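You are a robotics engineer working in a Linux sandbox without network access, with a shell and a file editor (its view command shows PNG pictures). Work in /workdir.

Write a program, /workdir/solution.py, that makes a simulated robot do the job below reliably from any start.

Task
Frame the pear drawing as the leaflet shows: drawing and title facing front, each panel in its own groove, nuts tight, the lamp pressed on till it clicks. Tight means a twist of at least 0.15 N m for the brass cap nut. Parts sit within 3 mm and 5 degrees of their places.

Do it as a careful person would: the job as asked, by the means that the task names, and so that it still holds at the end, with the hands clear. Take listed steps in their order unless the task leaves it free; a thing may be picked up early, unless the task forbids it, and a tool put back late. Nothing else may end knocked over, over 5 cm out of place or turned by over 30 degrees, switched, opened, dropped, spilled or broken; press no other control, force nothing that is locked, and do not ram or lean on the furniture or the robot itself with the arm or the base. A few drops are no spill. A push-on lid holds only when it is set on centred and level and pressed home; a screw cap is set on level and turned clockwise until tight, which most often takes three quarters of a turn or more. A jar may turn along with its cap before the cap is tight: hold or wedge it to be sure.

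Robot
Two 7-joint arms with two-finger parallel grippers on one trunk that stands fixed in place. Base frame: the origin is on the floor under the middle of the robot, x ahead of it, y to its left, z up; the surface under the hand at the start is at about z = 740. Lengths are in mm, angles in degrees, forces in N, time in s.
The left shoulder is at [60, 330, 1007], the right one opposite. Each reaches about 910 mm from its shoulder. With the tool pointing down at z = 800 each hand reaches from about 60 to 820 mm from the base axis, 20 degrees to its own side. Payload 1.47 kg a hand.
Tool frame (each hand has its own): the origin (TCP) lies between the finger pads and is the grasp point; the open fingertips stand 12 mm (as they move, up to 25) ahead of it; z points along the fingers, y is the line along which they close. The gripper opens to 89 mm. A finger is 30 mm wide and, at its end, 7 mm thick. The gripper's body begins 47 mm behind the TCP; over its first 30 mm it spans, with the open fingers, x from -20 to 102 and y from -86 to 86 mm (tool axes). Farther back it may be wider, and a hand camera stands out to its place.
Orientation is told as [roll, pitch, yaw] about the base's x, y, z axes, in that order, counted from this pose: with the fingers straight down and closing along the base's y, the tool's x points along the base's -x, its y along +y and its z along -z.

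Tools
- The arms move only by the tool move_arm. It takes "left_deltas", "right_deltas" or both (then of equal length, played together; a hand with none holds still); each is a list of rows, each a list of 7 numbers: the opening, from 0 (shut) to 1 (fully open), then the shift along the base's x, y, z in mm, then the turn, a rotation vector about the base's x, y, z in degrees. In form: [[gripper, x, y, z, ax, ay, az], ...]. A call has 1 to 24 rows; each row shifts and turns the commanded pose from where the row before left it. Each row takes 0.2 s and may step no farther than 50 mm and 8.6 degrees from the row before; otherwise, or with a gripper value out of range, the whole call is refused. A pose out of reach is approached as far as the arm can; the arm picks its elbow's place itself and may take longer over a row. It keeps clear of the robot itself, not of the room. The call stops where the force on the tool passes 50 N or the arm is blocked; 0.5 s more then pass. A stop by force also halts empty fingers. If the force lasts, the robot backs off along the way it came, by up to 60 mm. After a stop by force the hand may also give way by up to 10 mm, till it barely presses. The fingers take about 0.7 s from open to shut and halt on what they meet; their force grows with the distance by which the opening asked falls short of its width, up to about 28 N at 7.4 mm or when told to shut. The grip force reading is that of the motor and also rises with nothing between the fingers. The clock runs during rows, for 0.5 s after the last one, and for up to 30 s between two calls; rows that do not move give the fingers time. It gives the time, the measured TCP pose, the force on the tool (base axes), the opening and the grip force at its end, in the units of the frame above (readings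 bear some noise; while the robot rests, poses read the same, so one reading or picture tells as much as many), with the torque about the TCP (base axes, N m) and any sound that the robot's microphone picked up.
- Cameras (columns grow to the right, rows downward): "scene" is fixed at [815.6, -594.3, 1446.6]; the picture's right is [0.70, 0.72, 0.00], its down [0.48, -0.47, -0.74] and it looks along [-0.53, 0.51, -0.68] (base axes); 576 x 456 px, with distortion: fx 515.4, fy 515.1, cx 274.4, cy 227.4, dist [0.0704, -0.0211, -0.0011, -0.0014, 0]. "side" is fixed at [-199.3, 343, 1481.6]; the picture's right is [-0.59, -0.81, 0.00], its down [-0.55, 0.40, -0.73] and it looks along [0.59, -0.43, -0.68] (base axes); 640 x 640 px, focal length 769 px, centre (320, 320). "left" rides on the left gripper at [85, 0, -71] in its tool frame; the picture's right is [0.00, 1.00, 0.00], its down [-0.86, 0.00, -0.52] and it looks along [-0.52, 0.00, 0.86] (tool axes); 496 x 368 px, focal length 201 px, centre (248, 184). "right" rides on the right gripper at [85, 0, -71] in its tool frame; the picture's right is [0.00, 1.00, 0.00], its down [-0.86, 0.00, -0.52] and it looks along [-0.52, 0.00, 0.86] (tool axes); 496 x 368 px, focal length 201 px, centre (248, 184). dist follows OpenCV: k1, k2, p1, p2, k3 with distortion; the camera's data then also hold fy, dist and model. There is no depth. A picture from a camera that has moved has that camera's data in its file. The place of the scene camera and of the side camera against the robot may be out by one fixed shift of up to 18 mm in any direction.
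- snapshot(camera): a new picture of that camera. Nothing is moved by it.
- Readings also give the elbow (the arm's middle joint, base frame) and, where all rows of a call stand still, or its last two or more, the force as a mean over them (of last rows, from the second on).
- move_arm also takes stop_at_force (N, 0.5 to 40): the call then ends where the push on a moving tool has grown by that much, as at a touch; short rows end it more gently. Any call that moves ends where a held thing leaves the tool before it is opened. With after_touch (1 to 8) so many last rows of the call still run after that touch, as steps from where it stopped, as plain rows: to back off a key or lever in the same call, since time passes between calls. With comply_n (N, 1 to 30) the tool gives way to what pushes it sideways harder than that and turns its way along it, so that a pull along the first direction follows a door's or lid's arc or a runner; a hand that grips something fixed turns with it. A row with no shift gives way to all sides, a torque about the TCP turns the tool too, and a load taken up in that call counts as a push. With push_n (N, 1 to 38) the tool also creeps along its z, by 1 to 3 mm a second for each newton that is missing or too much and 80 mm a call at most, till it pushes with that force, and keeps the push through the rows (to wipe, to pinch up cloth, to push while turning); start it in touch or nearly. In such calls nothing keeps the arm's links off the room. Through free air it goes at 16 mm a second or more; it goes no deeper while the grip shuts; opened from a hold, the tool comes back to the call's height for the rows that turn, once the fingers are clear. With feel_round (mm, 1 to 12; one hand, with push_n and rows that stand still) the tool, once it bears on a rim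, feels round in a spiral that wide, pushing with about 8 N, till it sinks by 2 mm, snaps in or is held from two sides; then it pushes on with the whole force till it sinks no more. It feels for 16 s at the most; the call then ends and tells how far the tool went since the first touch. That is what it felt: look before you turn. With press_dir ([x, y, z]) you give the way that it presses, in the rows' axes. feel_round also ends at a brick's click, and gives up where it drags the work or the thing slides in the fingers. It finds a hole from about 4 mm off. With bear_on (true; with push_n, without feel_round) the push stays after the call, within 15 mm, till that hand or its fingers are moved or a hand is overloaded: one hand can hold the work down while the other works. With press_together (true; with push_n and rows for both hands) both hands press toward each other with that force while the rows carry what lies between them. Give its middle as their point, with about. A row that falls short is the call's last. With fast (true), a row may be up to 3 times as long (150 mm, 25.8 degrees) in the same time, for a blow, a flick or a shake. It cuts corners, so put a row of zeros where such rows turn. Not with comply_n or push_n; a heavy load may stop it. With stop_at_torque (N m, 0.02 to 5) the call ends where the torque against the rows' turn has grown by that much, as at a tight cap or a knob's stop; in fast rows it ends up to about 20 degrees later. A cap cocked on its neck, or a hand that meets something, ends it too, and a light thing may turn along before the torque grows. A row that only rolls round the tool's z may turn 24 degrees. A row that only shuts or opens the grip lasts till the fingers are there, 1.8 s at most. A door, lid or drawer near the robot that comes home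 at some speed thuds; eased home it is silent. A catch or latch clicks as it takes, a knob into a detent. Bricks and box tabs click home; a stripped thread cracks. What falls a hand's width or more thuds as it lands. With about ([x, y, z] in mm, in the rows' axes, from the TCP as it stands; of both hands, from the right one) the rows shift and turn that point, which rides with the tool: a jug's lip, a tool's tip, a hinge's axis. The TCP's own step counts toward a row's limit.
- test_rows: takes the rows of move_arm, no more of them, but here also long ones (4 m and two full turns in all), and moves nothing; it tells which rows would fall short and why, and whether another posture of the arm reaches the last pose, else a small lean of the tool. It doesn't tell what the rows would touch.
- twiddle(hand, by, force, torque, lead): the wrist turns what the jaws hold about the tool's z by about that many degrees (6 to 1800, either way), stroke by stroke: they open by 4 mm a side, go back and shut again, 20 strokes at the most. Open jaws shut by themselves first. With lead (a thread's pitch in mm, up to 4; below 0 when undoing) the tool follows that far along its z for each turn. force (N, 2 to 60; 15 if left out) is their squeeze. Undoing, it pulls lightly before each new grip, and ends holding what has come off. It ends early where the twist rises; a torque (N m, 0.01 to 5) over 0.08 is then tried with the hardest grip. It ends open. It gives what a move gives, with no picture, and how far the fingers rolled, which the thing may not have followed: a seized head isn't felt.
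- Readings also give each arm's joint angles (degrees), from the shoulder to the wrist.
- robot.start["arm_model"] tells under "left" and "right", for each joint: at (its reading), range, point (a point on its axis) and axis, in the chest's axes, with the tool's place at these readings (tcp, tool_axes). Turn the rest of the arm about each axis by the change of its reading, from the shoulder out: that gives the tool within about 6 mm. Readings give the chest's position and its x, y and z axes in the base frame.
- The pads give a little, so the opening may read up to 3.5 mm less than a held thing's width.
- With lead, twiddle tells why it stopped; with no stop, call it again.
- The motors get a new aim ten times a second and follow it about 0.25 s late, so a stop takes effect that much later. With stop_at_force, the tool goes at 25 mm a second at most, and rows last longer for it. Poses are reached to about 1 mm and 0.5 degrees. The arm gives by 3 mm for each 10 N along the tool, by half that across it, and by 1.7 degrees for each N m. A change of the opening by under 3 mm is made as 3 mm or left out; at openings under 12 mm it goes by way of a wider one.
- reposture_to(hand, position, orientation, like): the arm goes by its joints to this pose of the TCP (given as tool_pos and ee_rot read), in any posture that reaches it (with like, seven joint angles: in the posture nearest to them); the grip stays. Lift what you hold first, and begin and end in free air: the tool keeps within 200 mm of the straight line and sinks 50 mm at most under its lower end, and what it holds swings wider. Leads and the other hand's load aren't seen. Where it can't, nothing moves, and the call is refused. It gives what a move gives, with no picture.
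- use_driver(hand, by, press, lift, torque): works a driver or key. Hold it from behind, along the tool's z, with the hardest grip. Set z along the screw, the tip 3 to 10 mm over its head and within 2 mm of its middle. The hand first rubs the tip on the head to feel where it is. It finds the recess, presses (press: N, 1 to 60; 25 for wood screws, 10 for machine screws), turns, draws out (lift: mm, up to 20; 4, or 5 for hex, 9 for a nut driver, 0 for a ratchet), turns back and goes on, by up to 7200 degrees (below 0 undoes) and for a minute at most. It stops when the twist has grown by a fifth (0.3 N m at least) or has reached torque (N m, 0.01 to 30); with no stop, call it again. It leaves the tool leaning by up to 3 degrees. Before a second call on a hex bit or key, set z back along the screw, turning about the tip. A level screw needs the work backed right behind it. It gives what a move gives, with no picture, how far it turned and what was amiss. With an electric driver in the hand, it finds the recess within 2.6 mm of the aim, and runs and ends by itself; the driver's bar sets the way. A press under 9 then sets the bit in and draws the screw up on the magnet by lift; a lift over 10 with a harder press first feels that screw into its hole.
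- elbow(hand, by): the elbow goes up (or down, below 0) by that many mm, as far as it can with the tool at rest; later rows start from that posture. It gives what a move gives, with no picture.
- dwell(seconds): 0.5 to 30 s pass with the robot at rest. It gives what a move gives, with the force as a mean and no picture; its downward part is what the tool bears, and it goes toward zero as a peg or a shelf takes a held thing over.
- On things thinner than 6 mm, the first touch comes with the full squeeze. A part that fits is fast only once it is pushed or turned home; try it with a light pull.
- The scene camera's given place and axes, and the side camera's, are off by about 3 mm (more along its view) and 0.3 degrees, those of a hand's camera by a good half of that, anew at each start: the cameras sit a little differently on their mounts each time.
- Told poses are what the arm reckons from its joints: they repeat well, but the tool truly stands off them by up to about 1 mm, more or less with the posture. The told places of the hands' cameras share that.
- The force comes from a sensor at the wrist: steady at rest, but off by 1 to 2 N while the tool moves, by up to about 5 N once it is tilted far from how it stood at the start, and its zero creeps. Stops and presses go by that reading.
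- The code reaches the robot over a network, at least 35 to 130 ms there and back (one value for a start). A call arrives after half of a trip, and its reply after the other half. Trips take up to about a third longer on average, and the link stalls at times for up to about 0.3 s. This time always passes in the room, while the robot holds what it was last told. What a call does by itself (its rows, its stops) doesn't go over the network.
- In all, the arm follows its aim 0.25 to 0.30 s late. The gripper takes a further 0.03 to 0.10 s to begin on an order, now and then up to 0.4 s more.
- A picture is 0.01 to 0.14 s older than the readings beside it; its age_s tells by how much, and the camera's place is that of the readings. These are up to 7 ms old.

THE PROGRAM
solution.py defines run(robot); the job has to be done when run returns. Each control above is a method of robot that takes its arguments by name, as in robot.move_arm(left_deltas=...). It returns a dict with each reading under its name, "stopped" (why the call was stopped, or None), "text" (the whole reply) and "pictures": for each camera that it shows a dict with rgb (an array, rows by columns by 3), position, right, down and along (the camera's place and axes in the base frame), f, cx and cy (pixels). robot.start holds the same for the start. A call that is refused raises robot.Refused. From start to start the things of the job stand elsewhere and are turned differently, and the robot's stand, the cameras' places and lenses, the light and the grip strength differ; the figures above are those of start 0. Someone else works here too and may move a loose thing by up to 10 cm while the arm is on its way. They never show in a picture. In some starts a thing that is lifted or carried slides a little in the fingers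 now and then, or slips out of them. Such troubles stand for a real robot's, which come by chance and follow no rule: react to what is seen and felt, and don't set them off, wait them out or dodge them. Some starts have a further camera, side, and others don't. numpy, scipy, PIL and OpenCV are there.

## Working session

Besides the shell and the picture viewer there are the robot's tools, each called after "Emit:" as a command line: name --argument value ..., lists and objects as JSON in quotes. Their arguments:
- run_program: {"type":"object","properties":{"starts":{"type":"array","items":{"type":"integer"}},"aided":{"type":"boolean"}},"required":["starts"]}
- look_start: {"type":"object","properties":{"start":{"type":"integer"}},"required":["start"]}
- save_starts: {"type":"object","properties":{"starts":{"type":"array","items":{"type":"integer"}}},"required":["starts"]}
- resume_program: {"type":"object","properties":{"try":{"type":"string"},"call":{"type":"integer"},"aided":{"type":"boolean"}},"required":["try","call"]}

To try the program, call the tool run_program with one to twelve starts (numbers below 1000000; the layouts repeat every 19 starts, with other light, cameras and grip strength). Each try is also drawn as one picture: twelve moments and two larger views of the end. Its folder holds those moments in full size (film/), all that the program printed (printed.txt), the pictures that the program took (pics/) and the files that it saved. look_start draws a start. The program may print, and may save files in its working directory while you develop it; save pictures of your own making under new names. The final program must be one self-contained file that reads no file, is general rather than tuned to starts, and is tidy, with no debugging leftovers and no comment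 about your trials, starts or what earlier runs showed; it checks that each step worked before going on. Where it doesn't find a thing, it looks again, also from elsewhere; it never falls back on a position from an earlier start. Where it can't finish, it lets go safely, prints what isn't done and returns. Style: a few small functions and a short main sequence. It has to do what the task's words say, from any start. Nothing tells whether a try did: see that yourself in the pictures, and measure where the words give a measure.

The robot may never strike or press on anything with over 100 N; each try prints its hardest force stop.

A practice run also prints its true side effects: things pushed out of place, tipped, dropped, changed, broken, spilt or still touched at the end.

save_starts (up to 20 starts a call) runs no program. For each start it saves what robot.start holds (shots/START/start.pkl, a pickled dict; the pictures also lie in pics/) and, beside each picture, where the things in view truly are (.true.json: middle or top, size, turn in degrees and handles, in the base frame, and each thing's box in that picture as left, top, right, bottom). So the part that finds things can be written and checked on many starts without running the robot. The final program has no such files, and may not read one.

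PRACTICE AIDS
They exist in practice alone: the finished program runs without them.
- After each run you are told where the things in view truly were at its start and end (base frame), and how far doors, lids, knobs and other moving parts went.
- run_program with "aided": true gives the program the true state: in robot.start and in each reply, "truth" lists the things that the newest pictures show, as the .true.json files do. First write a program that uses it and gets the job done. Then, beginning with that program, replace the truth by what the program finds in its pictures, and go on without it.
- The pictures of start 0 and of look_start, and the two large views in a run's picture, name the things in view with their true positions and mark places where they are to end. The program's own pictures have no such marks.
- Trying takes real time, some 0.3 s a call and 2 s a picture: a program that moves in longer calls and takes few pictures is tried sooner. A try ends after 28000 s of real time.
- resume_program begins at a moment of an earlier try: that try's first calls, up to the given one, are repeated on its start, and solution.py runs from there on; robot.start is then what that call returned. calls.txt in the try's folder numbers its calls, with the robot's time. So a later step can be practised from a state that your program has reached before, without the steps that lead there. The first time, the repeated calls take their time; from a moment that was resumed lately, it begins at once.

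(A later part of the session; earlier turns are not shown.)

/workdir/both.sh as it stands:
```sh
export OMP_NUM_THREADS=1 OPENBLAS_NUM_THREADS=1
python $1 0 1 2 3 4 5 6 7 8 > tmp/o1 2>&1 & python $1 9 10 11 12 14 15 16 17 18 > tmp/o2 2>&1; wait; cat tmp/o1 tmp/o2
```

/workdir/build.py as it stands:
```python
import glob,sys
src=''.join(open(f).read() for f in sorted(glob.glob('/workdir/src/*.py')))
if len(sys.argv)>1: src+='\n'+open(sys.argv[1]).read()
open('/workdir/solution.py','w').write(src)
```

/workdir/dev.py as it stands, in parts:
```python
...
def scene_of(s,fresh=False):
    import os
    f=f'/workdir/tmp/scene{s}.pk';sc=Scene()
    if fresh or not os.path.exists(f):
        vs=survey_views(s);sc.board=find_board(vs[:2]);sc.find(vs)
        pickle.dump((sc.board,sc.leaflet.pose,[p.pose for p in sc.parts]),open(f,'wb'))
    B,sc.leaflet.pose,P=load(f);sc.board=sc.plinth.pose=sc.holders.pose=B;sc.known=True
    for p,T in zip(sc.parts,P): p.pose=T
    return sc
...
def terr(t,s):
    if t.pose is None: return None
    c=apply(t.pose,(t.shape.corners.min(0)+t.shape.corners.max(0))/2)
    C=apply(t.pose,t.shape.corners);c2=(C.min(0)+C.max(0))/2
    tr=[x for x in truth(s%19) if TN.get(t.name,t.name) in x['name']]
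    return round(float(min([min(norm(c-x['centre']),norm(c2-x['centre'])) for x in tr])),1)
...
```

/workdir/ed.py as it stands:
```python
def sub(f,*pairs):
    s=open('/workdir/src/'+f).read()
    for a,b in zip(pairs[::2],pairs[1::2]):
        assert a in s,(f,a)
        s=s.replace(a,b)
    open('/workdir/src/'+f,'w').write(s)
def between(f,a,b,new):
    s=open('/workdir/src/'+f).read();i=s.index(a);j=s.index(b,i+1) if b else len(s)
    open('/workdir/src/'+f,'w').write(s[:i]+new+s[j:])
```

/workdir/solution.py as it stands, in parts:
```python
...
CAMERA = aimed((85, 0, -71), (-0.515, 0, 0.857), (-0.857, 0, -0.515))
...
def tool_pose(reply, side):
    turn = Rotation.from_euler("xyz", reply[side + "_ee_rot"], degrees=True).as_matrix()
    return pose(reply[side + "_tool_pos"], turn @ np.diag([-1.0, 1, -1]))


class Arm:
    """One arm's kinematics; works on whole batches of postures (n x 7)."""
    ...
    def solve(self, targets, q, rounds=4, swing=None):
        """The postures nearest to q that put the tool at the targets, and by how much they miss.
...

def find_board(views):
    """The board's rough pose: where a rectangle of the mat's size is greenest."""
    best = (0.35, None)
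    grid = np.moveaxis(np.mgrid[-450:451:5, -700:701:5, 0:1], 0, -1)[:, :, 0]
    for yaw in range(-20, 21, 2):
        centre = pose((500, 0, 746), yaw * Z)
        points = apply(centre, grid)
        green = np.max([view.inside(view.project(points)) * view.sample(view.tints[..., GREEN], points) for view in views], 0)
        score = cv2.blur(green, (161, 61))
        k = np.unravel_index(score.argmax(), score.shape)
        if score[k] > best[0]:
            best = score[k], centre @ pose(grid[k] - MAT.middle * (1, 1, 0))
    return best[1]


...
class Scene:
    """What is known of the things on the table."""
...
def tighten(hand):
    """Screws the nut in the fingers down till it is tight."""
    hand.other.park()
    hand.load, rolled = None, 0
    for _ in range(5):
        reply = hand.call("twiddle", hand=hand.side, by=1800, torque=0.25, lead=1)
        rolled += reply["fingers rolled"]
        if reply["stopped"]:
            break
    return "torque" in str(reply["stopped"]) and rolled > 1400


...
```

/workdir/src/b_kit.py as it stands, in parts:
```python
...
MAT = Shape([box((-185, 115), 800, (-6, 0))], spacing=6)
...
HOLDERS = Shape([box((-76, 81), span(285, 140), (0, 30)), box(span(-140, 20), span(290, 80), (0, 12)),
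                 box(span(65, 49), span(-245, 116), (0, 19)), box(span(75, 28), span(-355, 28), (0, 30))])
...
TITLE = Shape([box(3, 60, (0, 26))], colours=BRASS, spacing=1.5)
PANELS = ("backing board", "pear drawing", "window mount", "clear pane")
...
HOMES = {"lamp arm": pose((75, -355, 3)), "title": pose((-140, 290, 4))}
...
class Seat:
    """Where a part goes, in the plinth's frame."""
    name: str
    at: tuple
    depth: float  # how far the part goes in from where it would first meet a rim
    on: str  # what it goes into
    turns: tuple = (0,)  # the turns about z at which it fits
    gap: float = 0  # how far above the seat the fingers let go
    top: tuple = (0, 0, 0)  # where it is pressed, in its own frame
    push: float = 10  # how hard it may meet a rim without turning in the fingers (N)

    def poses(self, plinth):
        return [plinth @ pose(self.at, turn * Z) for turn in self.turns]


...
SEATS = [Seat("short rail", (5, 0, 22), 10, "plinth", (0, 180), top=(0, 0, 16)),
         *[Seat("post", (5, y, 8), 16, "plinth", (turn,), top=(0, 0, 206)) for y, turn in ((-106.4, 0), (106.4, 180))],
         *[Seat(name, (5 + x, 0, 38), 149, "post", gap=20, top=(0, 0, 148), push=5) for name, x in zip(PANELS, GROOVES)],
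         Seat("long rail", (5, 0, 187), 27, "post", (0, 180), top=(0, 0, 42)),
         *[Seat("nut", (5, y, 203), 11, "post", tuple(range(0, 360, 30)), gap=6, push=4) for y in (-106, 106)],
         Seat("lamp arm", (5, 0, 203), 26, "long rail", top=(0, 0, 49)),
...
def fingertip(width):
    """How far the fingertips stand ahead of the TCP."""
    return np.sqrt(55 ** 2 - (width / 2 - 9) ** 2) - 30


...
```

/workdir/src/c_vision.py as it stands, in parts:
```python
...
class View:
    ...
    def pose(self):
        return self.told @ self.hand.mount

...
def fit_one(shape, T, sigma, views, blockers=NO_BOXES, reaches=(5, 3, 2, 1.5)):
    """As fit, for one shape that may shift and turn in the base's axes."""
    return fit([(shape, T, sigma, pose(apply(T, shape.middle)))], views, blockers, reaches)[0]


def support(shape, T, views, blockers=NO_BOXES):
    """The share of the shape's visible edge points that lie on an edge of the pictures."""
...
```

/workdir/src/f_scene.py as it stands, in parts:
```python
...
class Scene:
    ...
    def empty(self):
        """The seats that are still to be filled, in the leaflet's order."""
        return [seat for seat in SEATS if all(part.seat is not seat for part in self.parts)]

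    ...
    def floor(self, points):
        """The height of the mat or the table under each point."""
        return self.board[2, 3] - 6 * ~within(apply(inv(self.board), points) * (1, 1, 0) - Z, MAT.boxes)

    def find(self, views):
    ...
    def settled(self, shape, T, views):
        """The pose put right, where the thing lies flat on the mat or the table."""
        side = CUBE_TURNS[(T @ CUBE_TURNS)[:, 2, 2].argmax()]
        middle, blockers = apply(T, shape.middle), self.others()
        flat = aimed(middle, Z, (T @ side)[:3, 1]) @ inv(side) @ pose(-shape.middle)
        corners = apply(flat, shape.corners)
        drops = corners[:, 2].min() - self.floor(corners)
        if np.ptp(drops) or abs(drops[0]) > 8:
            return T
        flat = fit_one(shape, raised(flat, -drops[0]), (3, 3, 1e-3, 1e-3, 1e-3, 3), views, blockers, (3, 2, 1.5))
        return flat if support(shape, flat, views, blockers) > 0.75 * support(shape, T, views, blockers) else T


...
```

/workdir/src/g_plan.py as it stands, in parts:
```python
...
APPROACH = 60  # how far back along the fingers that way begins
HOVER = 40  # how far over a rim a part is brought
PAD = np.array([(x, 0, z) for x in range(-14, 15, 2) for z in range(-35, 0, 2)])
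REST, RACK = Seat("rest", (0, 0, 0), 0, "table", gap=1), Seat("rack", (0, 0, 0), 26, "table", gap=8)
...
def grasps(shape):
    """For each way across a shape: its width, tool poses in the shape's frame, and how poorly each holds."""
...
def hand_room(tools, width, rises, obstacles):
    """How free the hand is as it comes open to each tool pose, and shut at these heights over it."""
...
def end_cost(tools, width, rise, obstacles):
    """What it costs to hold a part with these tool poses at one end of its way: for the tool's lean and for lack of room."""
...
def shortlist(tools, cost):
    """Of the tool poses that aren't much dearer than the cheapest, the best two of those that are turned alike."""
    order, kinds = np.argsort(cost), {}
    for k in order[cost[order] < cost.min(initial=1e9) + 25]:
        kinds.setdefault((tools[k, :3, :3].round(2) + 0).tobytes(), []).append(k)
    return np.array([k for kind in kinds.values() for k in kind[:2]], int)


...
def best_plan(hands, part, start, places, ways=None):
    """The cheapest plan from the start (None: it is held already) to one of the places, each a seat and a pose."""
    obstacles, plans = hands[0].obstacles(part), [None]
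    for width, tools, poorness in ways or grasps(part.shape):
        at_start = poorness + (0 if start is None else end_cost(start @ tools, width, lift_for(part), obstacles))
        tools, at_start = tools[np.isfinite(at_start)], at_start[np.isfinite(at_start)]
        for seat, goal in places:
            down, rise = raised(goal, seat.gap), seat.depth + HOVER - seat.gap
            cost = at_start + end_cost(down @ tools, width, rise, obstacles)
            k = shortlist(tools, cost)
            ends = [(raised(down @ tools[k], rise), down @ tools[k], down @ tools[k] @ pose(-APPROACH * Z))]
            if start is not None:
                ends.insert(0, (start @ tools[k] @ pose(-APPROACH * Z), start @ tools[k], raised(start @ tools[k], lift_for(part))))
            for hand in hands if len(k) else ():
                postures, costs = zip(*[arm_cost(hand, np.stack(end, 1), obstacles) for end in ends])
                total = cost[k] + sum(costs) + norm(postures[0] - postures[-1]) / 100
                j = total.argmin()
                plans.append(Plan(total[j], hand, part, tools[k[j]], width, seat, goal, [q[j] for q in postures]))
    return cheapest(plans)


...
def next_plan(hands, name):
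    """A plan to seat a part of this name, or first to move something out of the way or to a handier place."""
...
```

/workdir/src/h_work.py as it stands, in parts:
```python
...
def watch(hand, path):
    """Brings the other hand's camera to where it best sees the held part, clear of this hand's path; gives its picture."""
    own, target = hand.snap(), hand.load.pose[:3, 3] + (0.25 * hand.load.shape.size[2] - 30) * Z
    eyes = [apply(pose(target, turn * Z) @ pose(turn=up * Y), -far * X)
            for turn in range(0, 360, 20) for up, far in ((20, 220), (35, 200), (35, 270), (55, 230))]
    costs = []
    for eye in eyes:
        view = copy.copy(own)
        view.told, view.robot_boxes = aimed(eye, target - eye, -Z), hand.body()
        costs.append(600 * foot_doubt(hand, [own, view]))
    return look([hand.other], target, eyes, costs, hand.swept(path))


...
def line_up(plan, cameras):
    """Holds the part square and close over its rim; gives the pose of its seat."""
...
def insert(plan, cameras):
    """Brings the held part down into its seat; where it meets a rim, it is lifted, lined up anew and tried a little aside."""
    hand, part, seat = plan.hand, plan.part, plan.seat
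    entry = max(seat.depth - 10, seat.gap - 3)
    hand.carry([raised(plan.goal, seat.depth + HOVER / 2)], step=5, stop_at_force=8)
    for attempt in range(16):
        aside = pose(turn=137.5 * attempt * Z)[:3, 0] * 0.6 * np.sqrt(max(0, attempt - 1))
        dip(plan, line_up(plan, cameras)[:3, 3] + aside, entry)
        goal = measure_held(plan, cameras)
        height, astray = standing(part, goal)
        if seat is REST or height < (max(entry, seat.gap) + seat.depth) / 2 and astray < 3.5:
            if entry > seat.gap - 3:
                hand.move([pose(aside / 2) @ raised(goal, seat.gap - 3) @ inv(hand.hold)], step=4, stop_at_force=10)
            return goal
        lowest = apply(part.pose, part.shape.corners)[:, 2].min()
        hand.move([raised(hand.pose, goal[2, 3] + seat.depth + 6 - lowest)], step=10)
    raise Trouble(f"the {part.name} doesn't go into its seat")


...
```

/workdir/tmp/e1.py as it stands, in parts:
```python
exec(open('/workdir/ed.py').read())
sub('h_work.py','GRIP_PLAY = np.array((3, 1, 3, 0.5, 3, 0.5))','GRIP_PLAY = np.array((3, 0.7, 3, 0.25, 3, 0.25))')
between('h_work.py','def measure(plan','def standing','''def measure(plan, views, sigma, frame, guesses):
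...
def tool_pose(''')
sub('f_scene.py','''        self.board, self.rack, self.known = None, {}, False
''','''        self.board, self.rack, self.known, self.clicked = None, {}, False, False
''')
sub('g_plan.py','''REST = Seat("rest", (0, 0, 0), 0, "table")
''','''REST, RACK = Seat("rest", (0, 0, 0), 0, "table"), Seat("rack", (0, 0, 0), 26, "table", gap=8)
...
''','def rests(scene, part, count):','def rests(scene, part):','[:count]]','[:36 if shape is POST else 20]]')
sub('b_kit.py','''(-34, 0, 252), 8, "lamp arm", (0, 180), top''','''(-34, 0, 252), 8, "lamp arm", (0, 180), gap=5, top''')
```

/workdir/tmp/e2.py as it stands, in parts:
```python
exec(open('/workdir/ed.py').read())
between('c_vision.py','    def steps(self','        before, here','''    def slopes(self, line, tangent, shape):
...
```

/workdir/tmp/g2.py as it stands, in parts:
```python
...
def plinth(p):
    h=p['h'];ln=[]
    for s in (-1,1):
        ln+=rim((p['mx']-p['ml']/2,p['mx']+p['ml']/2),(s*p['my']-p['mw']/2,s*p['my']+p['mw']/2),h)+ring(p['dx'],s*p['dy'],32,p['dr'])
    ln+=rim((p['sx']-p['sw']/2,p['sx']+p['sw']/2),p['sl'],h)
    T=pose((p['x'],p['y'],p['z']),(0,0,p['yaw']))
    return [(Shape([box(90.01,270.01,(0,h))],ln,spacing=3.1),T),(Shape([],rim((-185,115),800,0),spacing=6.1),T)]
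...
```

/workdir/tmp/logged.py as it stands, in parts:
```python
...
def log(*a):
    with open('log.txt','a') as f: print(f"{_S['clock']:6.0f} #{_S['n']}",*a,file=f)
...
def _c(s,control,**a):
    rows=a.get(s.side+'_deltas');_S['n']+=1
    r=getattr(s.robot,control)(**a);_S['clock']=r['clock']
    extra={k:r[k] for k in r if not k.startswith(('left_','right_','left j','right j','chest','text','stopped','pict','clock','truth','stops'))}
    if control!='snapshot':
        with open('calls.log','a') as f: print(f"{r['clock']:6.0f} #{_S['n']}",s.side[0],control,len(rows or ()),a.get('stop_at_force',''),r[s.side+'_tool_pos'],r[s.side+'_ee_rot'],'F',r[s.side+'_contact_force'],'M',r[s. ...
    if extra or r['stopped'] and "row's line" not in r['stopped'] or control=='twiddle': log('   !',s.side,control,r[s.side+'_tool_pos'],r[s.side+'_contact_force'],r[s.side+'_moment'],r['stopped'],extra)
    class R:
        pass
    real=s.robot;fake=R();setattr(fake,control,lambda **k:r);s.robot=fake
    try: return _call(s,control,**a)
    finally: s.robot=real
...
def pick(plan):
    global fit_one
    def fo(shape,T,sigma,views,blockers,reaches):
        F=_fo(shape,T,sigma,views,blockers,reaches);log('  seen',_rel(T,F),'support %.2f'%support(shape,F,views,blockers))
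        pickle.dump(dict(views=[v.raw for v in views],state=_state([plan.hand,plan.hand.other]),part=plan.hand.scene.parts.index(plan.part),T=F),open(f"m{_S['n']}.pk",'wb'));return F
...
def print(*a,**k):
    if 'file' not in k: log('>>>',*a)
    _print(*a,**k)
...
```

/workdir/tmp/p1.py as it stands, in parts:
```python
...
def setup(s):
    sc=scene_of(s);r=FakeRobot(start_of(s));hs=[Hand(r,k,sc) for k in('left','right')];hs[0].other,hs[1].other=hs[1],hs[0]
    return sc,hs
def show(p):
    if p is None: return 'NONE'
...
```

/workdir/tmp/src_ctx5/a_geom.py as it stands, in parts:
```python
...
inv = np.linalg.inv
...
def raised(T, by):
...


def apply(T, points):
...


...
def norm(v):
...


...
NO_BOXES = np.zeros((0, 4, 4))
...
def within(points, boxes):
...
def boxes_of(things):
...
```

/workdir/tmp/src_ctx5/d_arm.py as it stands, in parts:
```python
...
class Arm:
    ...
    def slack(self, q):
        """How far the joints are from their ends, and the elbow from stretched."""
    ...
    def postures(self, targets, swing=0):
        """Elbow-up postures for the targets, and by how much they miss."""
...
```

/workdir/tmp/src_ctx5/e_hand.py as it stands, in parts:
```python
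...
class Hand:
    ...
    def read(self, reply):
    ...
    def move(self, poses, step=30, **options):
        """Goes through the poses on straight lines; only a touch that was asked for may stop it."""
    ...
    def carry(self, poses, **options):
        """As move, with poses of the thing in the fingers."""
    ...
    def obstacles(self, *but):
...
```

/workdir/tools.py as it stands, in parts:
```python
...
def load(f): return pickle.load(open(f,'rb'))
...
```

```bash
cd /workdir && cat > /tmp/e.py <<'E'
exec(open('/workdir/ed.py').read())
sub('f_scene.py','''        if np.ptp(drops) or abs(drops[0]) > 8:
            return T
        flat = fit_one(shape, raised(flat, -drops[0]), (3, 3, 1e-3, 1e-3, 1e-3, 3), views, blockers, (3, 2, 1.5))
        return flat if support(shape, flat, views, blockers) > 0.75 * support(shape, T, views, blockers) else T
''','''        flat = fit_one(shape, raised(flat, -drops.min()), (3, 3, 1e-3, 1e-3, 1e-3, 3), views, blockers, (3, 2, 1.5))
        needed = (0.92 if np.ptp(drops) else 0.75) * support(shape, T, views, blockers)
        return flat if abs(drops.min()) < 8 and support(shape, flat, views, blockers) > needed else T
''','''        """The height of the mat or the table under each point."""
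        return self.board[2, 3] - 6 * ~within(apply(inv(self.board), points) * (1, 1, 0) - Z, MAT.boxes)
''','''        """The height of the table, the mat or a holder's bottom under each point."""
        level = apply(inv(self.board), points) * (1, 1, 0)
        return self.board[2, 3] - 6 * ~within(level - Z, MAT.boxes) + 4 * within(level + Z, HOLDERS.boxes)
''')
E
python /tmp/e.py; cat > tmp/p7.py <<'E'
exec(open('/workdir/tmp/p1.py').read().split("if __name__")[0])
for s in map(int,sys.argv[1:]):
    scene_of(s,True);sc,hs=setup(s);n=0;out=[]
    errs=[terr(p,s) for p in sc.parts[:9] if p.name not in HOMES]
    while sc.empty() and n<20:
        n+=1;name=sc.empty()[0].name
        try: p=next_plan(hs,name)
        except Trouble as e:
            out.append(str(e));part=[q for q in sc.parts if q.name==name and not q.seat][0];seat=sc.empty()[0]
            part.pose,part.seat=seat.poses(sc.board)[0],seat;continue
        if p.cost>45 or p.seat is REST: out.append(f"{p.part.name} c{p.cost:.0f}{' REST'*(p.seat is REST)}")
        p.part.pose,p.part.seat=p.goal,None if p.seat is REST else p.seat
    print(s,errs,out,flush=True)
E
time timeout 575 bash both.sh tmp/p7.py | sed "s/'//g"
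```

```text
0 [3.8, 0.7, 2.7, 1.0, 0.7, 1.1, 1.8] [title c51]
1 [2.8, 2.4, 0.7, 1.2, 1.1, 1.8, 0.4] [post c44 REST, title c59]
2 [2.7, 2.2, 2.1, 1.0, 2.0, 2.1, 3.1] [post c52 REST, title c60]
3 [1.2, 0.5, 1.0, 0.8, None, 1.5, 0.6] [the nut is not in sight, title c63 REST, title c48]
4 [1.4, 1.0, 1.5, 0.1, 2.6, 1.1, 1.0] [post c48 REST, title c60]
5 [1.1, 2.4, 3.0, 0.8, 1.2, 2.0, 1.8] [title c52]
6 [0.9, 1.4, 1.1, 1.4, 1.2, 1.3, 1.2] [title c59]
7 [0.9, 2.1, 1.2, 1.7, None, 1.3, 2.2] [the nut is not in sight, title c63 REST, title c49]
8 [1.0, 0.9, 1.0, 1.2, 2.2, 2.4, 2.3] [title c63 REST, title c48]
9 [0.7, 0.5, 1.1, 0.6, 0.6, 0.6, 1.3] [title c63 REST, title c48]
10 [1.9, 0.5, 0.8, 0.6, 1.6, 0.9, 1.0] [post c55 REST, title c63 REST, title c48]
11 [0.6, 0.7, 0.9, 0.6, 0.8, 1.4, 0.5] [post c51 REST, title c63 REST, title c48]
12 [1.0, 0.2, 0.5, 0.6, 0.9, 0.8, 0.3] [post c58 REST, title c63 REST, title c48]
14 [0.8, 0.7, 0.5, 0.4, 0.9, 1.3, 0.5] [post c39 REST, title c63 REST, title c48]
15 [0.8, 0.9, 0.9, 0.6, 0.2, 0.3, 0.4] [post c49 REST, title c69 REST, title c51]
16 [1.4, 0.1, 0.8, 1.1, 0.7, 0.9, 0.7] [title c66 REST, title c48]
17 [1.2, 0.8, 0.8, 0.6, 0.8, 0.6, 0.6] [title c52]
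18 [0.9, 1.2, 0.9, 0.6, 1.2, 1.7, 1.7] [nut c11 REST, title c50]
real	8m44.207s
user	14m28.184s
sys	0m28.501s
```

```bash
cd /workdir && cat > /tmp/e.py <<'E'
exec(open('/workdir/ed.py').read())
sub('b_kit.py','''    push: float = 10 ''','''    hover: float = 25  # how far over the rim it is brought
    push: float = 10 ''','top=(0, 0, 148), push=5)','top=(0, 0, 148), hover=40, push=5)')
sub('g_plan.py','HOVER = 40  # how far over a rim a part is brought\n','','seat.depth + HOVER','seat.depth + seat.hover')
sub('h_work.py','seat.depth + HOVER / 2','seat.depth + 20','seat.depth + HOVER','seat.depth + seat.hover','(0.25 * hand.load.shape.size[2] - 30)','(0.15 * hand.load.shape.size[2] - 15)')
E
python /tmp/e.py; grep -n HOVER src/*; cat > tmp/p8.py <<'E'
exec(open('/workdir/tmp/p1.py').read().split("if __name__")[0])
for s in map(int,sys.argv[1:]):
    sc,hs=setup(s)
    for seat in SEATS[:-1]:
        part=[q for q in sc.parts if q.name==seat.name and not q.seat][0];part.pose,part.seat=seat.poses(sc.board)[0],seat
    part=sc.parts[8];seat=SEATS[-1];goal=seat.poses(sc.board)[0];obs=hs[0].obstacles(part)
    print(s,sc.board[:2,3].round(),show(best_plan(hs,part,part.pose,[(seat,goal)])))
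    if s==16:
      for width,tools,poor in grasps(TITLE):
        c=poor+end_cost(part.pose@tools,width,45,obs)+end_cost(goal@tools,width,33,obs);k=shortlist(tools,c)
        for j in k[::2]:
            T=tools[j];o=[]
            for h in hs:
              for path in ([part.pose@T@pose(-60*Z),part.pose@T,raised(part.pose@T,45)],[raised(goal@T,33),goal@T,goal@T@pose(-60*Z)]):
                q,f=h.postures(np.array([path]),NO_BOXES,obs);o.append((round(f[0]),round(h.arm.slack(q)[0])))
            print(width,round(c[j]),T[:3,2].round(2),T[:3,0].round(2),o)
E
python tmp/p8.py 3 7 8 9 10 11 12 14 15 16
```

```text
3 [449. 105.] NONE
7 [449. -45.] NONE
8 [449.   5.] NONE
9 [400. -45.] NONE
10 [450.   5.] NONE
11 [451.   5.] NONE
12 [400.   6.] NONE
14 [450.  55.] NONE
15 [400. -45.] NONE
16 [400. -44.] NONE
60.0 54 [ 0.5   0.   -0.87] [-0.87  0.   -0.5 ] [(-99, -10), (8, 45), (-18, 40), (9, 31)]
```

```bash
cd /workdir && cat > tmp/p8.py <<'E'
exec(open('/workdir/tmp/p1.py').read().split("if __name__")[0])
for s in map(int,sys.argv[1:]):
    sc,hs=setup(s)
    for seat in SEATS[:-1]:
        part=[q for q in sc.parts if q.name==seat.name and not q.seat][0];part.pose,part.seat=seat.poses(sc.board)[0],seat
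    part=sc.parts[8];seat=SEATS[-1];goal=seat.poses(sc.board)[0];obs=hs[0].obstacles(part);print(s,sc.board[:2,3].round())
    for pitch in (10,15,20,25,30,35):
      for sg in (1,-1):
        best=None
        for x in (0,4,8,11):
          for tipz in (20,18,16,14,12):
            T=pose((0,0,tipz))@pose(turn=(0,180-pitch,0))@pose((x,0,0))@pose(turn=(0,0,90-90*sg))@pose(-fingertip(60)*Z)
            r=min(hand_room((part.pose@T)[None],60,[0,45],obs)[0],hand_room((goal@T)[None],60,[0,33],obs)[0])
            if r>1.2 and (best is None or tipz<best[1] or tipz==best[1] and r>best[2]): best=(x,tipz,r,T)
        if best:
            T=best[3];o=[]
            for h in hs:
              for path in ([part.pose@T@pose(-60*Z),part.pose@T,raised(part.pose@T,45)],[part.pose@T@pose(-25*Z),part.pose@T,raised(part.pose@T,45)],[raised(goal@T,33),goal@T,goal@T@pose(-60*Z)]):
                q,f=h.postures(np.array([path]),NO_BOXES,obs);o.append(round(f[0]))
            print('  ',pitch,sg,np.array(best[:3]),o)
E
python tmp/p8.py 16 12 3 8
```

```text
16 [400. -44.]
   20 1 [ 4. 16.  2.] [-99, -71, 3, -1, 0, 0]
   25 1 [ 4. 18.  3.] [-99, -99, 8, -10, -10, 8]
   30 1 [ 0. 18.  2.] [-99, -99, 8, -19, -19, 10]
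12 [400.   6.]
3 [449. 105.]
   20 1 [ 4. 16.  2.] [-46, -35, 4, -99, -99, 3]
   25 1 [ 4. 18.  3.] [-68, -53, 8, -99, -99, 8]
   30 1 [ 0. 18.  2.] [-99, -72, 14, -99, -99, 12]
   35 1 [ 0. 20.  2.] [-29, -99, 23, -99, -99, 19]
8 [449.   5.]
   20 1 [ 4. 16.  2.] [-47, -32, 5, 24, 25, 5]
   25 1 [ 4. 18.  3.] [-99, -72, 8, 0, 9, 8]
   30 1 [ 0. 18.  2.] [-99, -99, 12, -30, -13, 12]
   35 1 [ 0. 20.  2.] [-99, -99, 21, -58, -38, 21]
```

```bash
cd /workdir && cat tmp/logged.py > tmp/x1.py && cat >> tmp/x1.py <<'E'
def _nopanel(sc): return sc.board is not None and norm(sc.board[:2,3]-(500,-45))>20
_np2=next_plan
def next_plan(hands,name):
    sc=hands[0].scene
    if name in PANELS and _nopanel(sc):
        ghosts=boxes_of(p for p in sc.parts if p.name in PANELS)
        for p in sc.parts:
            if p.name in PANELS: p.seat=[s for s in SEATS if s.name==p.name][0];p.pose=p.seat.poses(sc.board)[0]
        _o=sc.others;sc.others=lambda *b:np.vstack([_o(*b),ghosts])
        name=sc.empty()[0].name
    return _np2(hands,name)
_ins=insert;_done=set();_Q=[]
def insert(plan,cameras):
    hand,part,seat=plan.hand,plan.part,plan.seat
    if seat in SEATS and part.name not in _done:
        _done.add(part.name)
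        if part.name in('backing board','clear pane'): _Q[:]=[(0,2.5,0),(2.5,0,0)]
        if part.name in('nut','lamp arm','lamp','title') and _nopanel(hand.scene):
            hand.carry([raised(plan.goal,seat.depth+20)],step=5,stop_at_force=8)
            push,seat.push=seat.push,4
            g=line_up(plan,cameras);log('SCAN',part.name)
            for o in ((0,0),(1,0),(-1,0),(0,1),(0,-1),(2,0),(-2,0),(0,2),(0,-2)):
                dip(plan,g[:3,3]+(*o,0),max(seat.depth-10,seat.gap-3))
                hand.move([raised(hand.pose,g[2,3]+seat.depth+6-part.pose[2,3])],step=10)
            seat.push=push;log('END SCAN')
    return _ins(plan,cameras)
_dip2=dip
def dip(plan,aim,height):
    _dip2(plan,aim+(_Q.pop(0) if _Q else 0),height)
E
python build.py tmp/x1.py && python -c "import solution"
```

```text
(no output)
```

Emit:
run_program --starts '[1,2,16]' --aided true

```text
start 1: the program crashed; ended at 67 s after 25 calls; force stops 0; side effects: none; picture: runs/026_start1/film.png
truly, at the start (base frame, mm): short bottom rail middle [622.0, 78.0, 753.0], turned 88.0 degrees; grooved post middle [637.0, -34.0, 764.0], turned -34.0 degrees; grooved post middle [375.0, -366.0, 757.0], turned 121.0 degrees; clear pane middle [523.0, 290.0, 824.0], turned -90.0 degrees; window mount middle [437.0, 290.0, 824.0], turned -90.0 degrees; pear drawing middle [478.0, 290.0, 824.0], turned -90.0 degrees; backing board middle [568.0, 290.0, 824.0], turned -90.0 degrees; long top rail middle [370.0, -140.0, 767.0], turned -90.0 degrees; lamp arm middle [555.0, -350.0, 778.0], turned -90.0 degrees; title plate middle [360.0, 295.0, 763.0], turned -90.0 degrees; brass cap nut middle [454.0, -184.0, 756.0], turned -109.0 degrees; brass cap nut middle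 [470.0, -255.0, 756.0], turned -90.0 degrees; picture lamp middle [420.0, -330.0, 754.0], turned -90.0 degrees; frame plinth middle [500.0, 5.0, 762.0], turned -90.0 degrees; green parts board middle [465.0, 5.0, 758.0], turned -90.0 degrees; framing leaflet middle [795.0, 51.0, 873.0], turned -97.0 degrees
truly, at the end (base frame, mm): short bottom rail middle [622.0, 78.0, 753.0], turned 88.0 degrees; grooved post middle [637.0, -34.0, 764.0], turned -34.0 degrees; grooved post middle [375.0, -366.0, 757.0], turned 121.0 degrees; clear pane middle [523.0, 290.0, 824.0], turned -90.0 degrees; window mount middle [437.0, 290.0, 824.0], turned -90.0 degrees; pear drawing middle [478.0, 290.0, 824.0], turned -90.0 degrees; backing board middle [568.0, 290.0, 824.0], turned -90.0 degrees; long top rail middle [370.0, -140.0, 767.0], turned -90.0 degrees; lamp arm middle [555.0, -350.0, 778.0], turned -90.0 degrees; title plate middle [360.0, 295.0, 763.0], turned -90.0 degrees; brass cap nut middle [454.0, -184.0, 756.0], turned -109.0 degrees; brass cap nut middle [470.0, -255.0, 756.0], turned -90.0 degrees; picture lamp middle [420.0, -330.0, 754.0], turned -90.0 degrees; frame plinth middle [500.0, 5.0, 762.0], turned -90.0 degrees; framing leaflet middle [795.0, 51.0, 873.0], turned -97.0 degrees; green parts board middle [465.0, 5.0, 758.0], turned -90.0 degrees
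Traceback (most recent call last):
  File "solution.py", line 1466, in run
    pick(plan)
    ~~~~^^^^^^
  File "solution.py", line 1522, in pick
    try: _pick(plan)
         ~~~~~^^^^^^
  File "solution.py", line 1325, in pick
    part.pose = fit_one(part.shape, part.pose, [1.2, 1.2, 0.5] + [0.01 if part.shape is NUT else 0.7] * 3, views, blockers)
                ~~~~~~~^^^^^^^^^^^^^^^^^^^^^^^^^^^^^^^^^^^^^^^^^^^^^^^^^^^^^^^^^^^^^^^^^^^^^^^^^^^^^^^^^^^^^^^^^^^^^^^^^^^^
TypeError: pick.<locals>.fo() missing 1 required positional argument: 'reaches'

start 2: the program crashed; ended at 88 s after 30 calls; force stops 0; side effects: none; picture: runs/026_start2/film.png
truly, at the start (base frame, mm): short bottom rail middle [305.0, 217.0, 753.0], turned 83.0 degrees; grooved post middle [595.0, -227.0, 779.0], turned 179.0 degrees; grooved post middle [611.0, -249.0, 757.0], turned -4.0 degrees; clear pane middle [523.0, 240.0, 824.0], turned -90.0 degrees; window mount middle [437.0, 240.0, 824.0], turned -90.0 degrees; pear drawing middle [478.0, 240.0, 824.0], turned -90.0 degrees; backing board middle [568.0, 240.0, 824.0], turned -90.0 degrees; long top rail middle [370.0, -190.0, 767.0], turned -90.0 degrees; lamp arm middle [555.0, -400.0, 778.0], turned -90.0 degrees; title plate middle [360.0, 245.0, 763.0], turned -90.0 degrees; brass cap nut middle [470.0, -245.0, 756.0], turned -90.0 degrees; brass cap nut middle [470.0, -305.0, 756.0], turned -90.0 degrees; picture lamp middle [448.0, -366.0, 754.0], turned -158.0 degrees; frame plinth middle [500.0, -45.0, 762.0], turned -90.0 degrees; green parts board middle [465.0, -45.0, 758.0], turned -90.0 degrees; framing leaflet middle [779.0, -62.0, 873.0], turned -94.0 degrees
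truly, at the end (base frame, mm): short bottom rail middle [305.0, 217.0, 753.0], turned 83.0 degrees; grooved post middle [595.0, -227.0, 779.0], turned 179.0 degrees; grooved post middle [611.0, -249.0, 757.0], turned -4.0 degrees; clear pane middle [523.0, 240.0, 824.0], turned -90.0 degrees; window mount middle [437.0, 240.0, 824.0], turned -90.0 degrees; pear drawing middle [478.0, 240.0, 824.0], turned -90.0 degrees; backing board middle [568.0, 240.0, 824.0], turned -90.0 degrees; long top rail middle [370.0, -190.0, 767.0], turned -90.0 degrees; lamp arm middle [555.0, -400.0, 778.0], turned -90.0 degrees; title plate middle [360.0, 245.0, 763.0], turned -90.0 degrees; brass cap nut middle [470.0, -245.0, 756.0], turned -90.0 degrees; brass cap nut middle [470.0, -305.0, 756.0], turned -90.0 degrees; picture lamp middle [448.0, -366.0, 754.0], turned -158.0 degrees; green parts board middle [465.0, -45.0, 758.0], turned -90.0 degrees; frame plinth middle [500.0, -45.0, 762.0], turned -90.0 degrees
Traceback (most recent call last):
  File "solution.py", line 1466, in run
    pick(plan)
    ~~~~^^^^^^
  File "solution.py", line 1522, in pick
    try: _pick(plan)
         ~~~~~^^^^^^
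  File "solution.py", line 1325, in pick
    part.pose = fit_one(part.shape, part.pose, [1.2, 1.2, 0.5] + [0.01 if part.shape is NUT else 0.7] * 3, views, blockers)
                ~~~~~~~^^^^^^^^^^^^^^^^^^^^^^^^^^^^^^^^^^^^^^^^^^^^^^^^^^^^^^^^^^^^^^^^^^^^^^^^^^^^^^^^^^^^^^^^^^^^^^^^^^^^
TypeError: pick.<locals>.fo() missing 1 required positional argument: 'reaches'

start 16: the program crashed; ended at 87 s after 30 calls; force stops 0; side effects: none; picture: runs/026_start16/film.png
truly, at the start (base frame, mm): short bottom rail middle [249.0, 25.0, 754.0], turned -80.0 degrees; grooved post middle [465.0, -255.0, 853.0], turned -90.0 degrees; grooved post middle [477.0, -373.0, 766.0], turned -92.0 degrees; clear pane middle [423.0, 240.0, 824.0], turned -90.0 degrees; window mount middle [337.0, 240.0, 824.0], turned -90.0 degrees; pear drawing middle [378.0, 240.0, 824.0], turned -90.0 degrees; backing board middle [468.0, 240.0, 824.0], turned -90.0 degrees; long top rail middle [234.0, -264.0, 767.0], turned 107.0 degrees; lamp arm middle [455.0, -400.0, 778.0], turned -90.0 degrees; title plate middle [260.0, 245.0, 763.0], turned -90.0 degrees; brass cap nut middle [389.0, -245.0, 756.0], turned 150.0 degrees; brass cap nut middle [370.0, -305.0, 756.0], turned -90.0 degrees; picture lamp middle [322.0, -363.0, 754.0], turned 91.0 degrees; frame plinth middle [400.0, -45.0, 762.0], turned -90.0 degrees; green parts board middle [365.0, -45.0, 758.0], turned -90.0 degrees; framing leaflet middle [687.0, -81.0, 873.0], turned -89.0 degrees
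truly, at the end (base frame, mm): short bottom rail middle [249.0, 25.0, 754.0], turned -80.0 degrees; grooved post middle [465.0, -255.0, 853.0], turned -90.0 degrees; grooved post middle [477.0, -373.0, 766.0], turned -92.0 degrees; clear pane middle [423.0, 240.0, 824.0], turned -90.0 degrees; window mount middle [337.0, 240.0, 824.0], turned -90.0 degrees; pear drawing middle [378.0, 240.0, 824.0], turned -90.0 degrees; backing board middle [468.0, 240.0, 824.0], turned -90.0 degrees; long top rail middle [234.0, -264.0, 767.0], turned 107.0 degrees; lamp arm middle [455.0, -400.0, 778.0], turned -90.0 degrees; title plate middle [260.0, 245.0, 763.0], turned -90.0 degrees; brass cap nut middle [389.0, -245.0, 756.0], turned 150.0 degrees; brass cap nut middle [370.0, -305.0, 756.0], turned -90.0 degrees; picture lamp middle [322.0, -363.0, 754.0], turned 91.0 degrees; green parts board middle [365.0, -45.0, 758.0], turned -90.0 degrees; frame plinth middle [400.0, -45.0, 762.0], turned -90.0 degrees; framing leaflet middle [687.0, -81.0, 873.0], turned -89.0 degrees
Traceback (most recent call last):
  File "solution.py", line 1466, in run
    pick(plan)
    ~~~~^^^^^^
  File "solution.py", line 1522, in pick
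    try: _pick(plan)
         ~~~~~^^^^^^
  File "solution.py", line 1325, in pick
    part.pose = fit_one(part.shape, part.pose, [1.2, 1.2, 0.5] + [0.01 if part.shape is NUT else 0.7] * 3, views, blockers)
                ~~~~~~~^^^^^^^^^^^^^^^^^^^^^^^^^^^^^^^^^^^^^^^^^^^^^^^^^^^^^^^^^^^^^^^^^^^^^^^^^^^^^^^^^^^^^^^^^^^^^^^^^^^^
TypeError: pick.<locals>.fo() missing 1 required positional argument: 'reaches'
```

```bash
cd /workdir && sed -i 's/def fo(shape,T,sigma,views,blockers,reaches):/def fo(shape,T,sigma,views,blockers,reaches=(5,3,2,1.5)):/' tmp/logged.py tmp/x1.py && cat > dry.py <<'E'
"""dry run of solution.py on a kinematic fake robot: python dry.py LAYOUT"""
import sys,os,pickle,numpy as np
os.makedirs('/tmp/dry',exist_ok=True);os.chdir('/tmp/dry')
for f in('log.txt','calls.log'):
    if os.path.exists(f): os.remove(f)
s=int(sys.argv[1]);G={'__name__':'sol'};exec(compile(open('/workdir/solution.py').read(),'solution.py','exec'),G);globals().update({k:v for k,v in G.items() if k[0]!='_' and k!='print'})
class Robot:
    class Refused(Exception): pass
    def __init__(r):
        r.start=pickle.load(open(f'/workdir/shots/{s}/start.pkl','rb'));r.t=0;r.n=0
        r.arm={k:Arm(r.start,k) for k in('left','right')};r.q={k:np.array(r.start[k+'_joint angles']) for k in r.arm}
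        r.T={k:tool_pose(r.start,k) for k in r.arm};r.w={k:88.7 for k in r.arm}
    def rep(r,**k):
        d=dict(clock=r.t,stopped=None,text='');r.n+=1
        for h in r.arm:
            d.update({h+'_tool_pos':r.T[h][:3,3].round(1).tolist(),h+'_ee_rot':Rotation.from_matrix(r.T[h][:3,:3]@np.diag([-1.,1,-1])).as_euler('xyz',degrees=True).round(2).tolist(),h+'_grip_width':r.w[h],h+'_joint angles':r.q[h].tolist(),h+'_contact_force':[0,0,0],h+'_moment':[0,0,0]})
        d.update(k);return d
    def move_arm(r,left_deltas=None,right_deltas=None,stop_at_force=None,**k):
        h='left' if left_deltas else 'right';rows=left_deltas or right_deltas;assert len(rows)<=24
        f=sys._getframe();names=[]
        while f:
            names.append(f.f_code.co_name)
            if f.f_code.co_name=='pick' and 'plan' in f.f_locals: plan=f.f_locals['plan']
            f=f.f_back
        for row in rows:
            assert norm(np.array(row[1:4]))<=50 and norm(np.array(row[4:]))<=8.6
            r.T[h]=pose(r.T[h][:3,3]+row[1:4],pose(turn=row[4:])[:3,:3]@r.T[h][:3,:3]);r.q[h]=r.arm[h].solve(r.T[h][None],r.q[h])[0][0];r.t+=.2
        if row[0]>0: r.w[h]=row[0]*88.7
        elif 'grip' in names: r.w[h]=plan.width if 'pick' in names else 0
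        r.t+=.6
        if 'press' in names and stop_at_force: return r.rep(stopped="row's line",heard='snap')
        return r.rep()
    def reposture_to(r,hand,position,orientation,like):
        r.T[hand]=tool_pose({'a_tool_pos':position,'a_ee_rot':orientation},'a');r.q[hand]=np.array(like);r.t+=3;return r.rep()
    def twiddle(r,hand,**k): r.t+=150;r.w[hand]=36;return r.rep(stopped='the twist at the wrist rose to the torque asked for',**{'fingers rolled':2100})
    def dwell(r,**k): return r.rep()
    def snapshot(r,camera):
        C=r.T[camera]@CAMERA;r.t+=.6
        return r.rep(pictures={camera:dict(rgb=np.full((368,496,3),99,np.uint8),position=C[:3,3],right=C[:3,0],down=C[:3,1],along=C[:3,2],f=201,cx=248,cy=184)})
B,L,P=pickle.load(open(f'/workdir/tmp/scene{s}.pk','rb'))
def find(sc,views):
    if not sc.known:
        sc.board=sc.plinth.pose=sc.holders.pose=B;sc.leaflet.pose=L;sc.known=True
        for p,T in zip(sc.parts,P): p.pose=T
        sc.rack={p.name:p.pose for p in sc.parts}
Scene.find=find;G['find_board']=lambda v:B;G['support']=lambda *a:np.float64(.6)
r=Robot();G['run'](r);print(s,'clock',round(r.t),'calls',r.n)
E
python build.py tmp/x1.py; export OMP_NUM_THREADS=1 OPENBLAS_NUM_THREADS=1; (time python dry.py 16) 2>&1 | tail -12 & python dry.py 2 2>&1 | tail -12; wait
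```

```text
The drawing is framed.
16 clock 912 calls 384

real	0m59.711s
user	0m51.723s
sys	0m6.041s
The drawing is framed.
2 clock 975 calls 424
```

Emit:
run_program --starts '[1,2,16]' --aided true

```text
start 1: the program ran to its end; ended at 1299 s after 523 calls; force stops 0; side effects: none; picture: runs/027_start1/film.png
truly, at the start (base frame, mm): short bottom rail middle [622.0, 78.0, 753.0], turned 88.0 degrees; grooved post middle [637.0, -34.0, 764.0], turned -34.0 degrees; grooved post middle [375.0, -366.0, 757.0], turned 121.0 degrees; clear pane middle [523.0, 290.0, 824.0], turned -90.0 degrees; window mount middle [437.0, 290.0, 824.0], turned -90.0 degrees; pear drawing middle [478.0, 290.0, 824.0], turned -90.0 degrees; backing board middle [568.0, 290.0, 824.0], turned -90.0 degrees; long top rail middle [370.0, -140.0, 767.0], turned -90.0 degrees; lamp arm middle [555.0, -350.0, 778.0], turned -90.0 degrees; title plate middle [360.0, 295.0, 763.0], turned -90.0 degrees; brass cap nut middle [454.0, -184.0, 756.0], turned -109.0 degrees; brass cap nut middle [470.0, -255.0, 756.0], turned -90.0 degrees; picture lamp middle [420.0, -330.0, 754.0], turned -90.0 degrees; frame plinth middle [500.0, 5.0, 762.0], turned -90.0 degrees; green parts board middle [465.0, 5.0, 758.0], turned -90.0 degrees; framing leaflet middle [795.0, 51.0, 873.0], turned -97.0 degrees
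truly, at the end (base frame, mm): short bottom rail middle [505.0, 5.0, 776.0], turned 90.0 degrees; grooved post middle [505.0, 111.0, 857.0], turned 89.0 degrees; grooved post middle [506.0, -101.0, 857.0], turned 89.0 degrees; clear pane middle [525.0, 290.0, 824.0], turned -90.0 degrees; window mount middle [435.0, 290.0, 824.0], turned -90.0 degrees; pear drawing middle [480.0, 290.0, 824.0], turned -90.0 degrees; backing board middle [570.0, 290.0, 824.0], turned -90.0 degrees; long top rail middle [505.0, 6.0, 954.0], turned -90.0 degrees; lamp arm middle [485.0, 6.0, 978.0], turned -90.0 degrees; title plate middle [360.0, 295.0, 763.0], turned -90.0 degrees; brass cap nut middle [505.0, 111.0, 959.0], turned -105.0 degrees; brass cap nut middle [506.0, -101.0, 959.0], turned -74.0 degrees; picture lamp middle [466.0, 6.0, 1005.0], turned -89.0 degrees
Trouble: the post slipped out of the fingers
Trouble: the post is no longer where it was
Trouble: the lamp doesn't go home
Trouble: the lamp is not in sight
Trouble: no hand can take the lamp
Trouble: the lamp is not in sight
Trouble: the lamp is not in sight
Trouble: no hand can take the lamp
Trouble: no hand can take the lamp
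Trouble: the lamp is not in sight
Not done: lamp, title

start 2: the program ran to its end; ended at 1471 s after 704 calls; force stops 0; side effects: none; picture: runs/027_start2/film.png
truly, at the start (base frame, mm): short bottom rail middle [305.0, 217.0, 753.0], turned 83.0 degrees; grooved post middle [595.0, -227.0, 779.0], turned 179.0 degrees; grooved post middle [611.0, -249.0, 757.0], turned -4.0 degrees; clear pane middle [523.0, 240.0, 824.0], turned -90.0 degrees; window mount middle [437.0, 240.0, 824.0], turned -90.0 degrees; pear drawing middle [478.0, 240.0, 824.0], turned -90.0 degrees; backing board middle [568.0, 240.0, 824.0], turned -90.0 degrees; long top rail middle [370.0, -190.0, 767.0], turned -90.0 degrees; lamp arm middle [555.0, -400.0, 778.0], turned -90.0 degrees; title plate middle [360.0, 245.0, 763.0], turned -90.0 degrees; brass cap nut middle [470.0, -245.0, 756.0], turned -90.0 degrees; brass cap nut middle [470.0, -305.0, 756.0], turned -90.0 degrees; picture lamp middle [448.0, -366.0, 754.0], turned -158.0 degrees; frame plinth middle [500.0, -45.0, 762.0], turned -90.0 degrees; green parts board middle [465.0, -45.0, 758.0], turned -90.0 degrees; framing leaflet middle [779.0, -62.0, 873.0], turned -94.0 degrees
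truly, at the end (base frame, mm): short bottom rail middle [505.0, -45.0, 776.0], turned 90.0 degrees; grooved post middle [506.0, -151.0, 857.0], turned 89.0 degrees; grooved post middle [505.0, 60.0, 857.0], turned -91.0 degrees; clear pane middle [494.0, -45.0, 858.0], turned -90.0 degrees; window mount middle [502.0, -46.0, 858.0], turned -90.0 degrees; pear drawing middle [509.0, -46.0, 858.0], turned -90.0 degrees; backing board middle [517.0, -46.0, 858.0], turned -90.0 degrees; long top rail middle [505.0, -45.0, 954.0], turned -90.0 degrees; lamp arm middle [485.0, -45.0, 978.0], turned -90.0 degrees; title plate middle [360.0, 245.0, 763.0], turned -90.0 degrees; brass cap nut middle [505.0, 60.0, 959.0], turned -68.0 degrees; brass cap nut middle [506.0, -151.0, 959.0], turned -80.0 degrees; picture lamp middle [466.0, -46.0, 1005.0], turned -90.0 degrees
Trouble: the lamp doesn't go home
Trouble: the lamp is no longer where it was
Trouble: the lamp is not in sight
Trouble: the lamp is not in sight
Trouble: no hand can take the lamp
Trouble: the lamp is no longer where it was
Trouble: the lamp is no longer where it was
Trouble: no hand can take the lamp
Trouble: the lamp is no longer where it was
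Trouble: the lamp is not in sight
Not done: lamp, title

start 16: the program ran to its end; ended at 714 s after 302 calls; force stops 0; side effects: none; picture: runs/027_start16/film.png
truly, at the start (base frame, mm): short bottom rail middle [249.0, 25.0, 754.0], turned -80.0 degrees; grooved post middle [465.0, -255.0, 853.0], turned -90.0 degrees; grooved post middle [477.0, -373.0, 766.0], turned -92.0 degrees; clear pane middle [423.0, 240.0, 824.0], turned -90.0 degrees; window mount middle [337.0, 240.0, 824.0], turned -90.0 degrees; pear drawing middle [378.0, 240.0, 824.0], turned -90.0 degrees; backing board middle [468.0, 240.0, 824.0], turned -90.0 degrees; long top rail middle [234.0, -264.0, 767.0], turned 107.0 degrees; lamp arm middle [455.0, -400.0, 778.0], turned -90.0 degrees; title plate middle [260.0, 245.0, 763.0], turned -90.0 degrees; brass cap nut middle [389.0, -245.0, 756.0], turned 150.0 degrees; brass cap nut middle [370.0, -305.0, 756.0], turned -90.0 degrees; picture lamp middle [322.0, -363.0, 754.0], turned 91.0 degrees; frame plinth middle [400.0, -45.0, 762.0], turned -90.0 degrees; green parts board middle [365.0, -45.0, 758.0], turned -90.0 degrees; framing leaflet middle [687.0, -81.0, 873.0], turned -89.0 degrees
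truly, at the end (base frame, mm): short bottom rail middle [410.0, -46.0, 776.0], turned -88.0 degrees; grooved post middle [465.0, -255.0, 853.0], turned -90.0 degrees; grooved post middle [477.0, -373.0, 766.0], turned -92.0 degrees; clear pane middle [424.0, 240.0, 824.0], turned -90.0 degrees; window mount middle [337.0, 240.0, 824.0], turned -90.0 degrees; pear drawing middle [378.0, 240.0, 824.0], turned -90.0 degrees; backing board middle [468.0, 240.0, 824.0], turned -90.0 degrees; long top rail middle [234.0, -264.0, 767.0], turned 107.0 degrees; lamp arm middle [455.0, -400.0, 778.0], turned -90.0 degrees; title plate middle [260.0, 245.0, 763.0], turned -90.0 degrees; brass cap nut middle [389.0, -245.0, 756.0], turned 150.0 degrees; brass cap nut middle [370.0, -305.0, 756.0], turned -90.0 degrees; picture lamp middle [322.0, -363.0, 754.0], turned 91.0 degrees
Trouble: the short rail doesn't go home
Trouble: the short rail slipped out of the fingers
Trouble: the short rail is not in sight
Trouble: the short rail is not in sight
Trouble: the short rail is not in sight
Trouble: the short rail is not in sight
Trouble: the short rail is not in sight
Trouble: the short rail is not in sight
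Trouble: the short rail is not in sight
Trouble: the short rail is not in sight
Not done: short rail, post, post, backing board, pear drawing, window mount, clear pane, long rail, nut, nut, lamp arm, lamp, title
```

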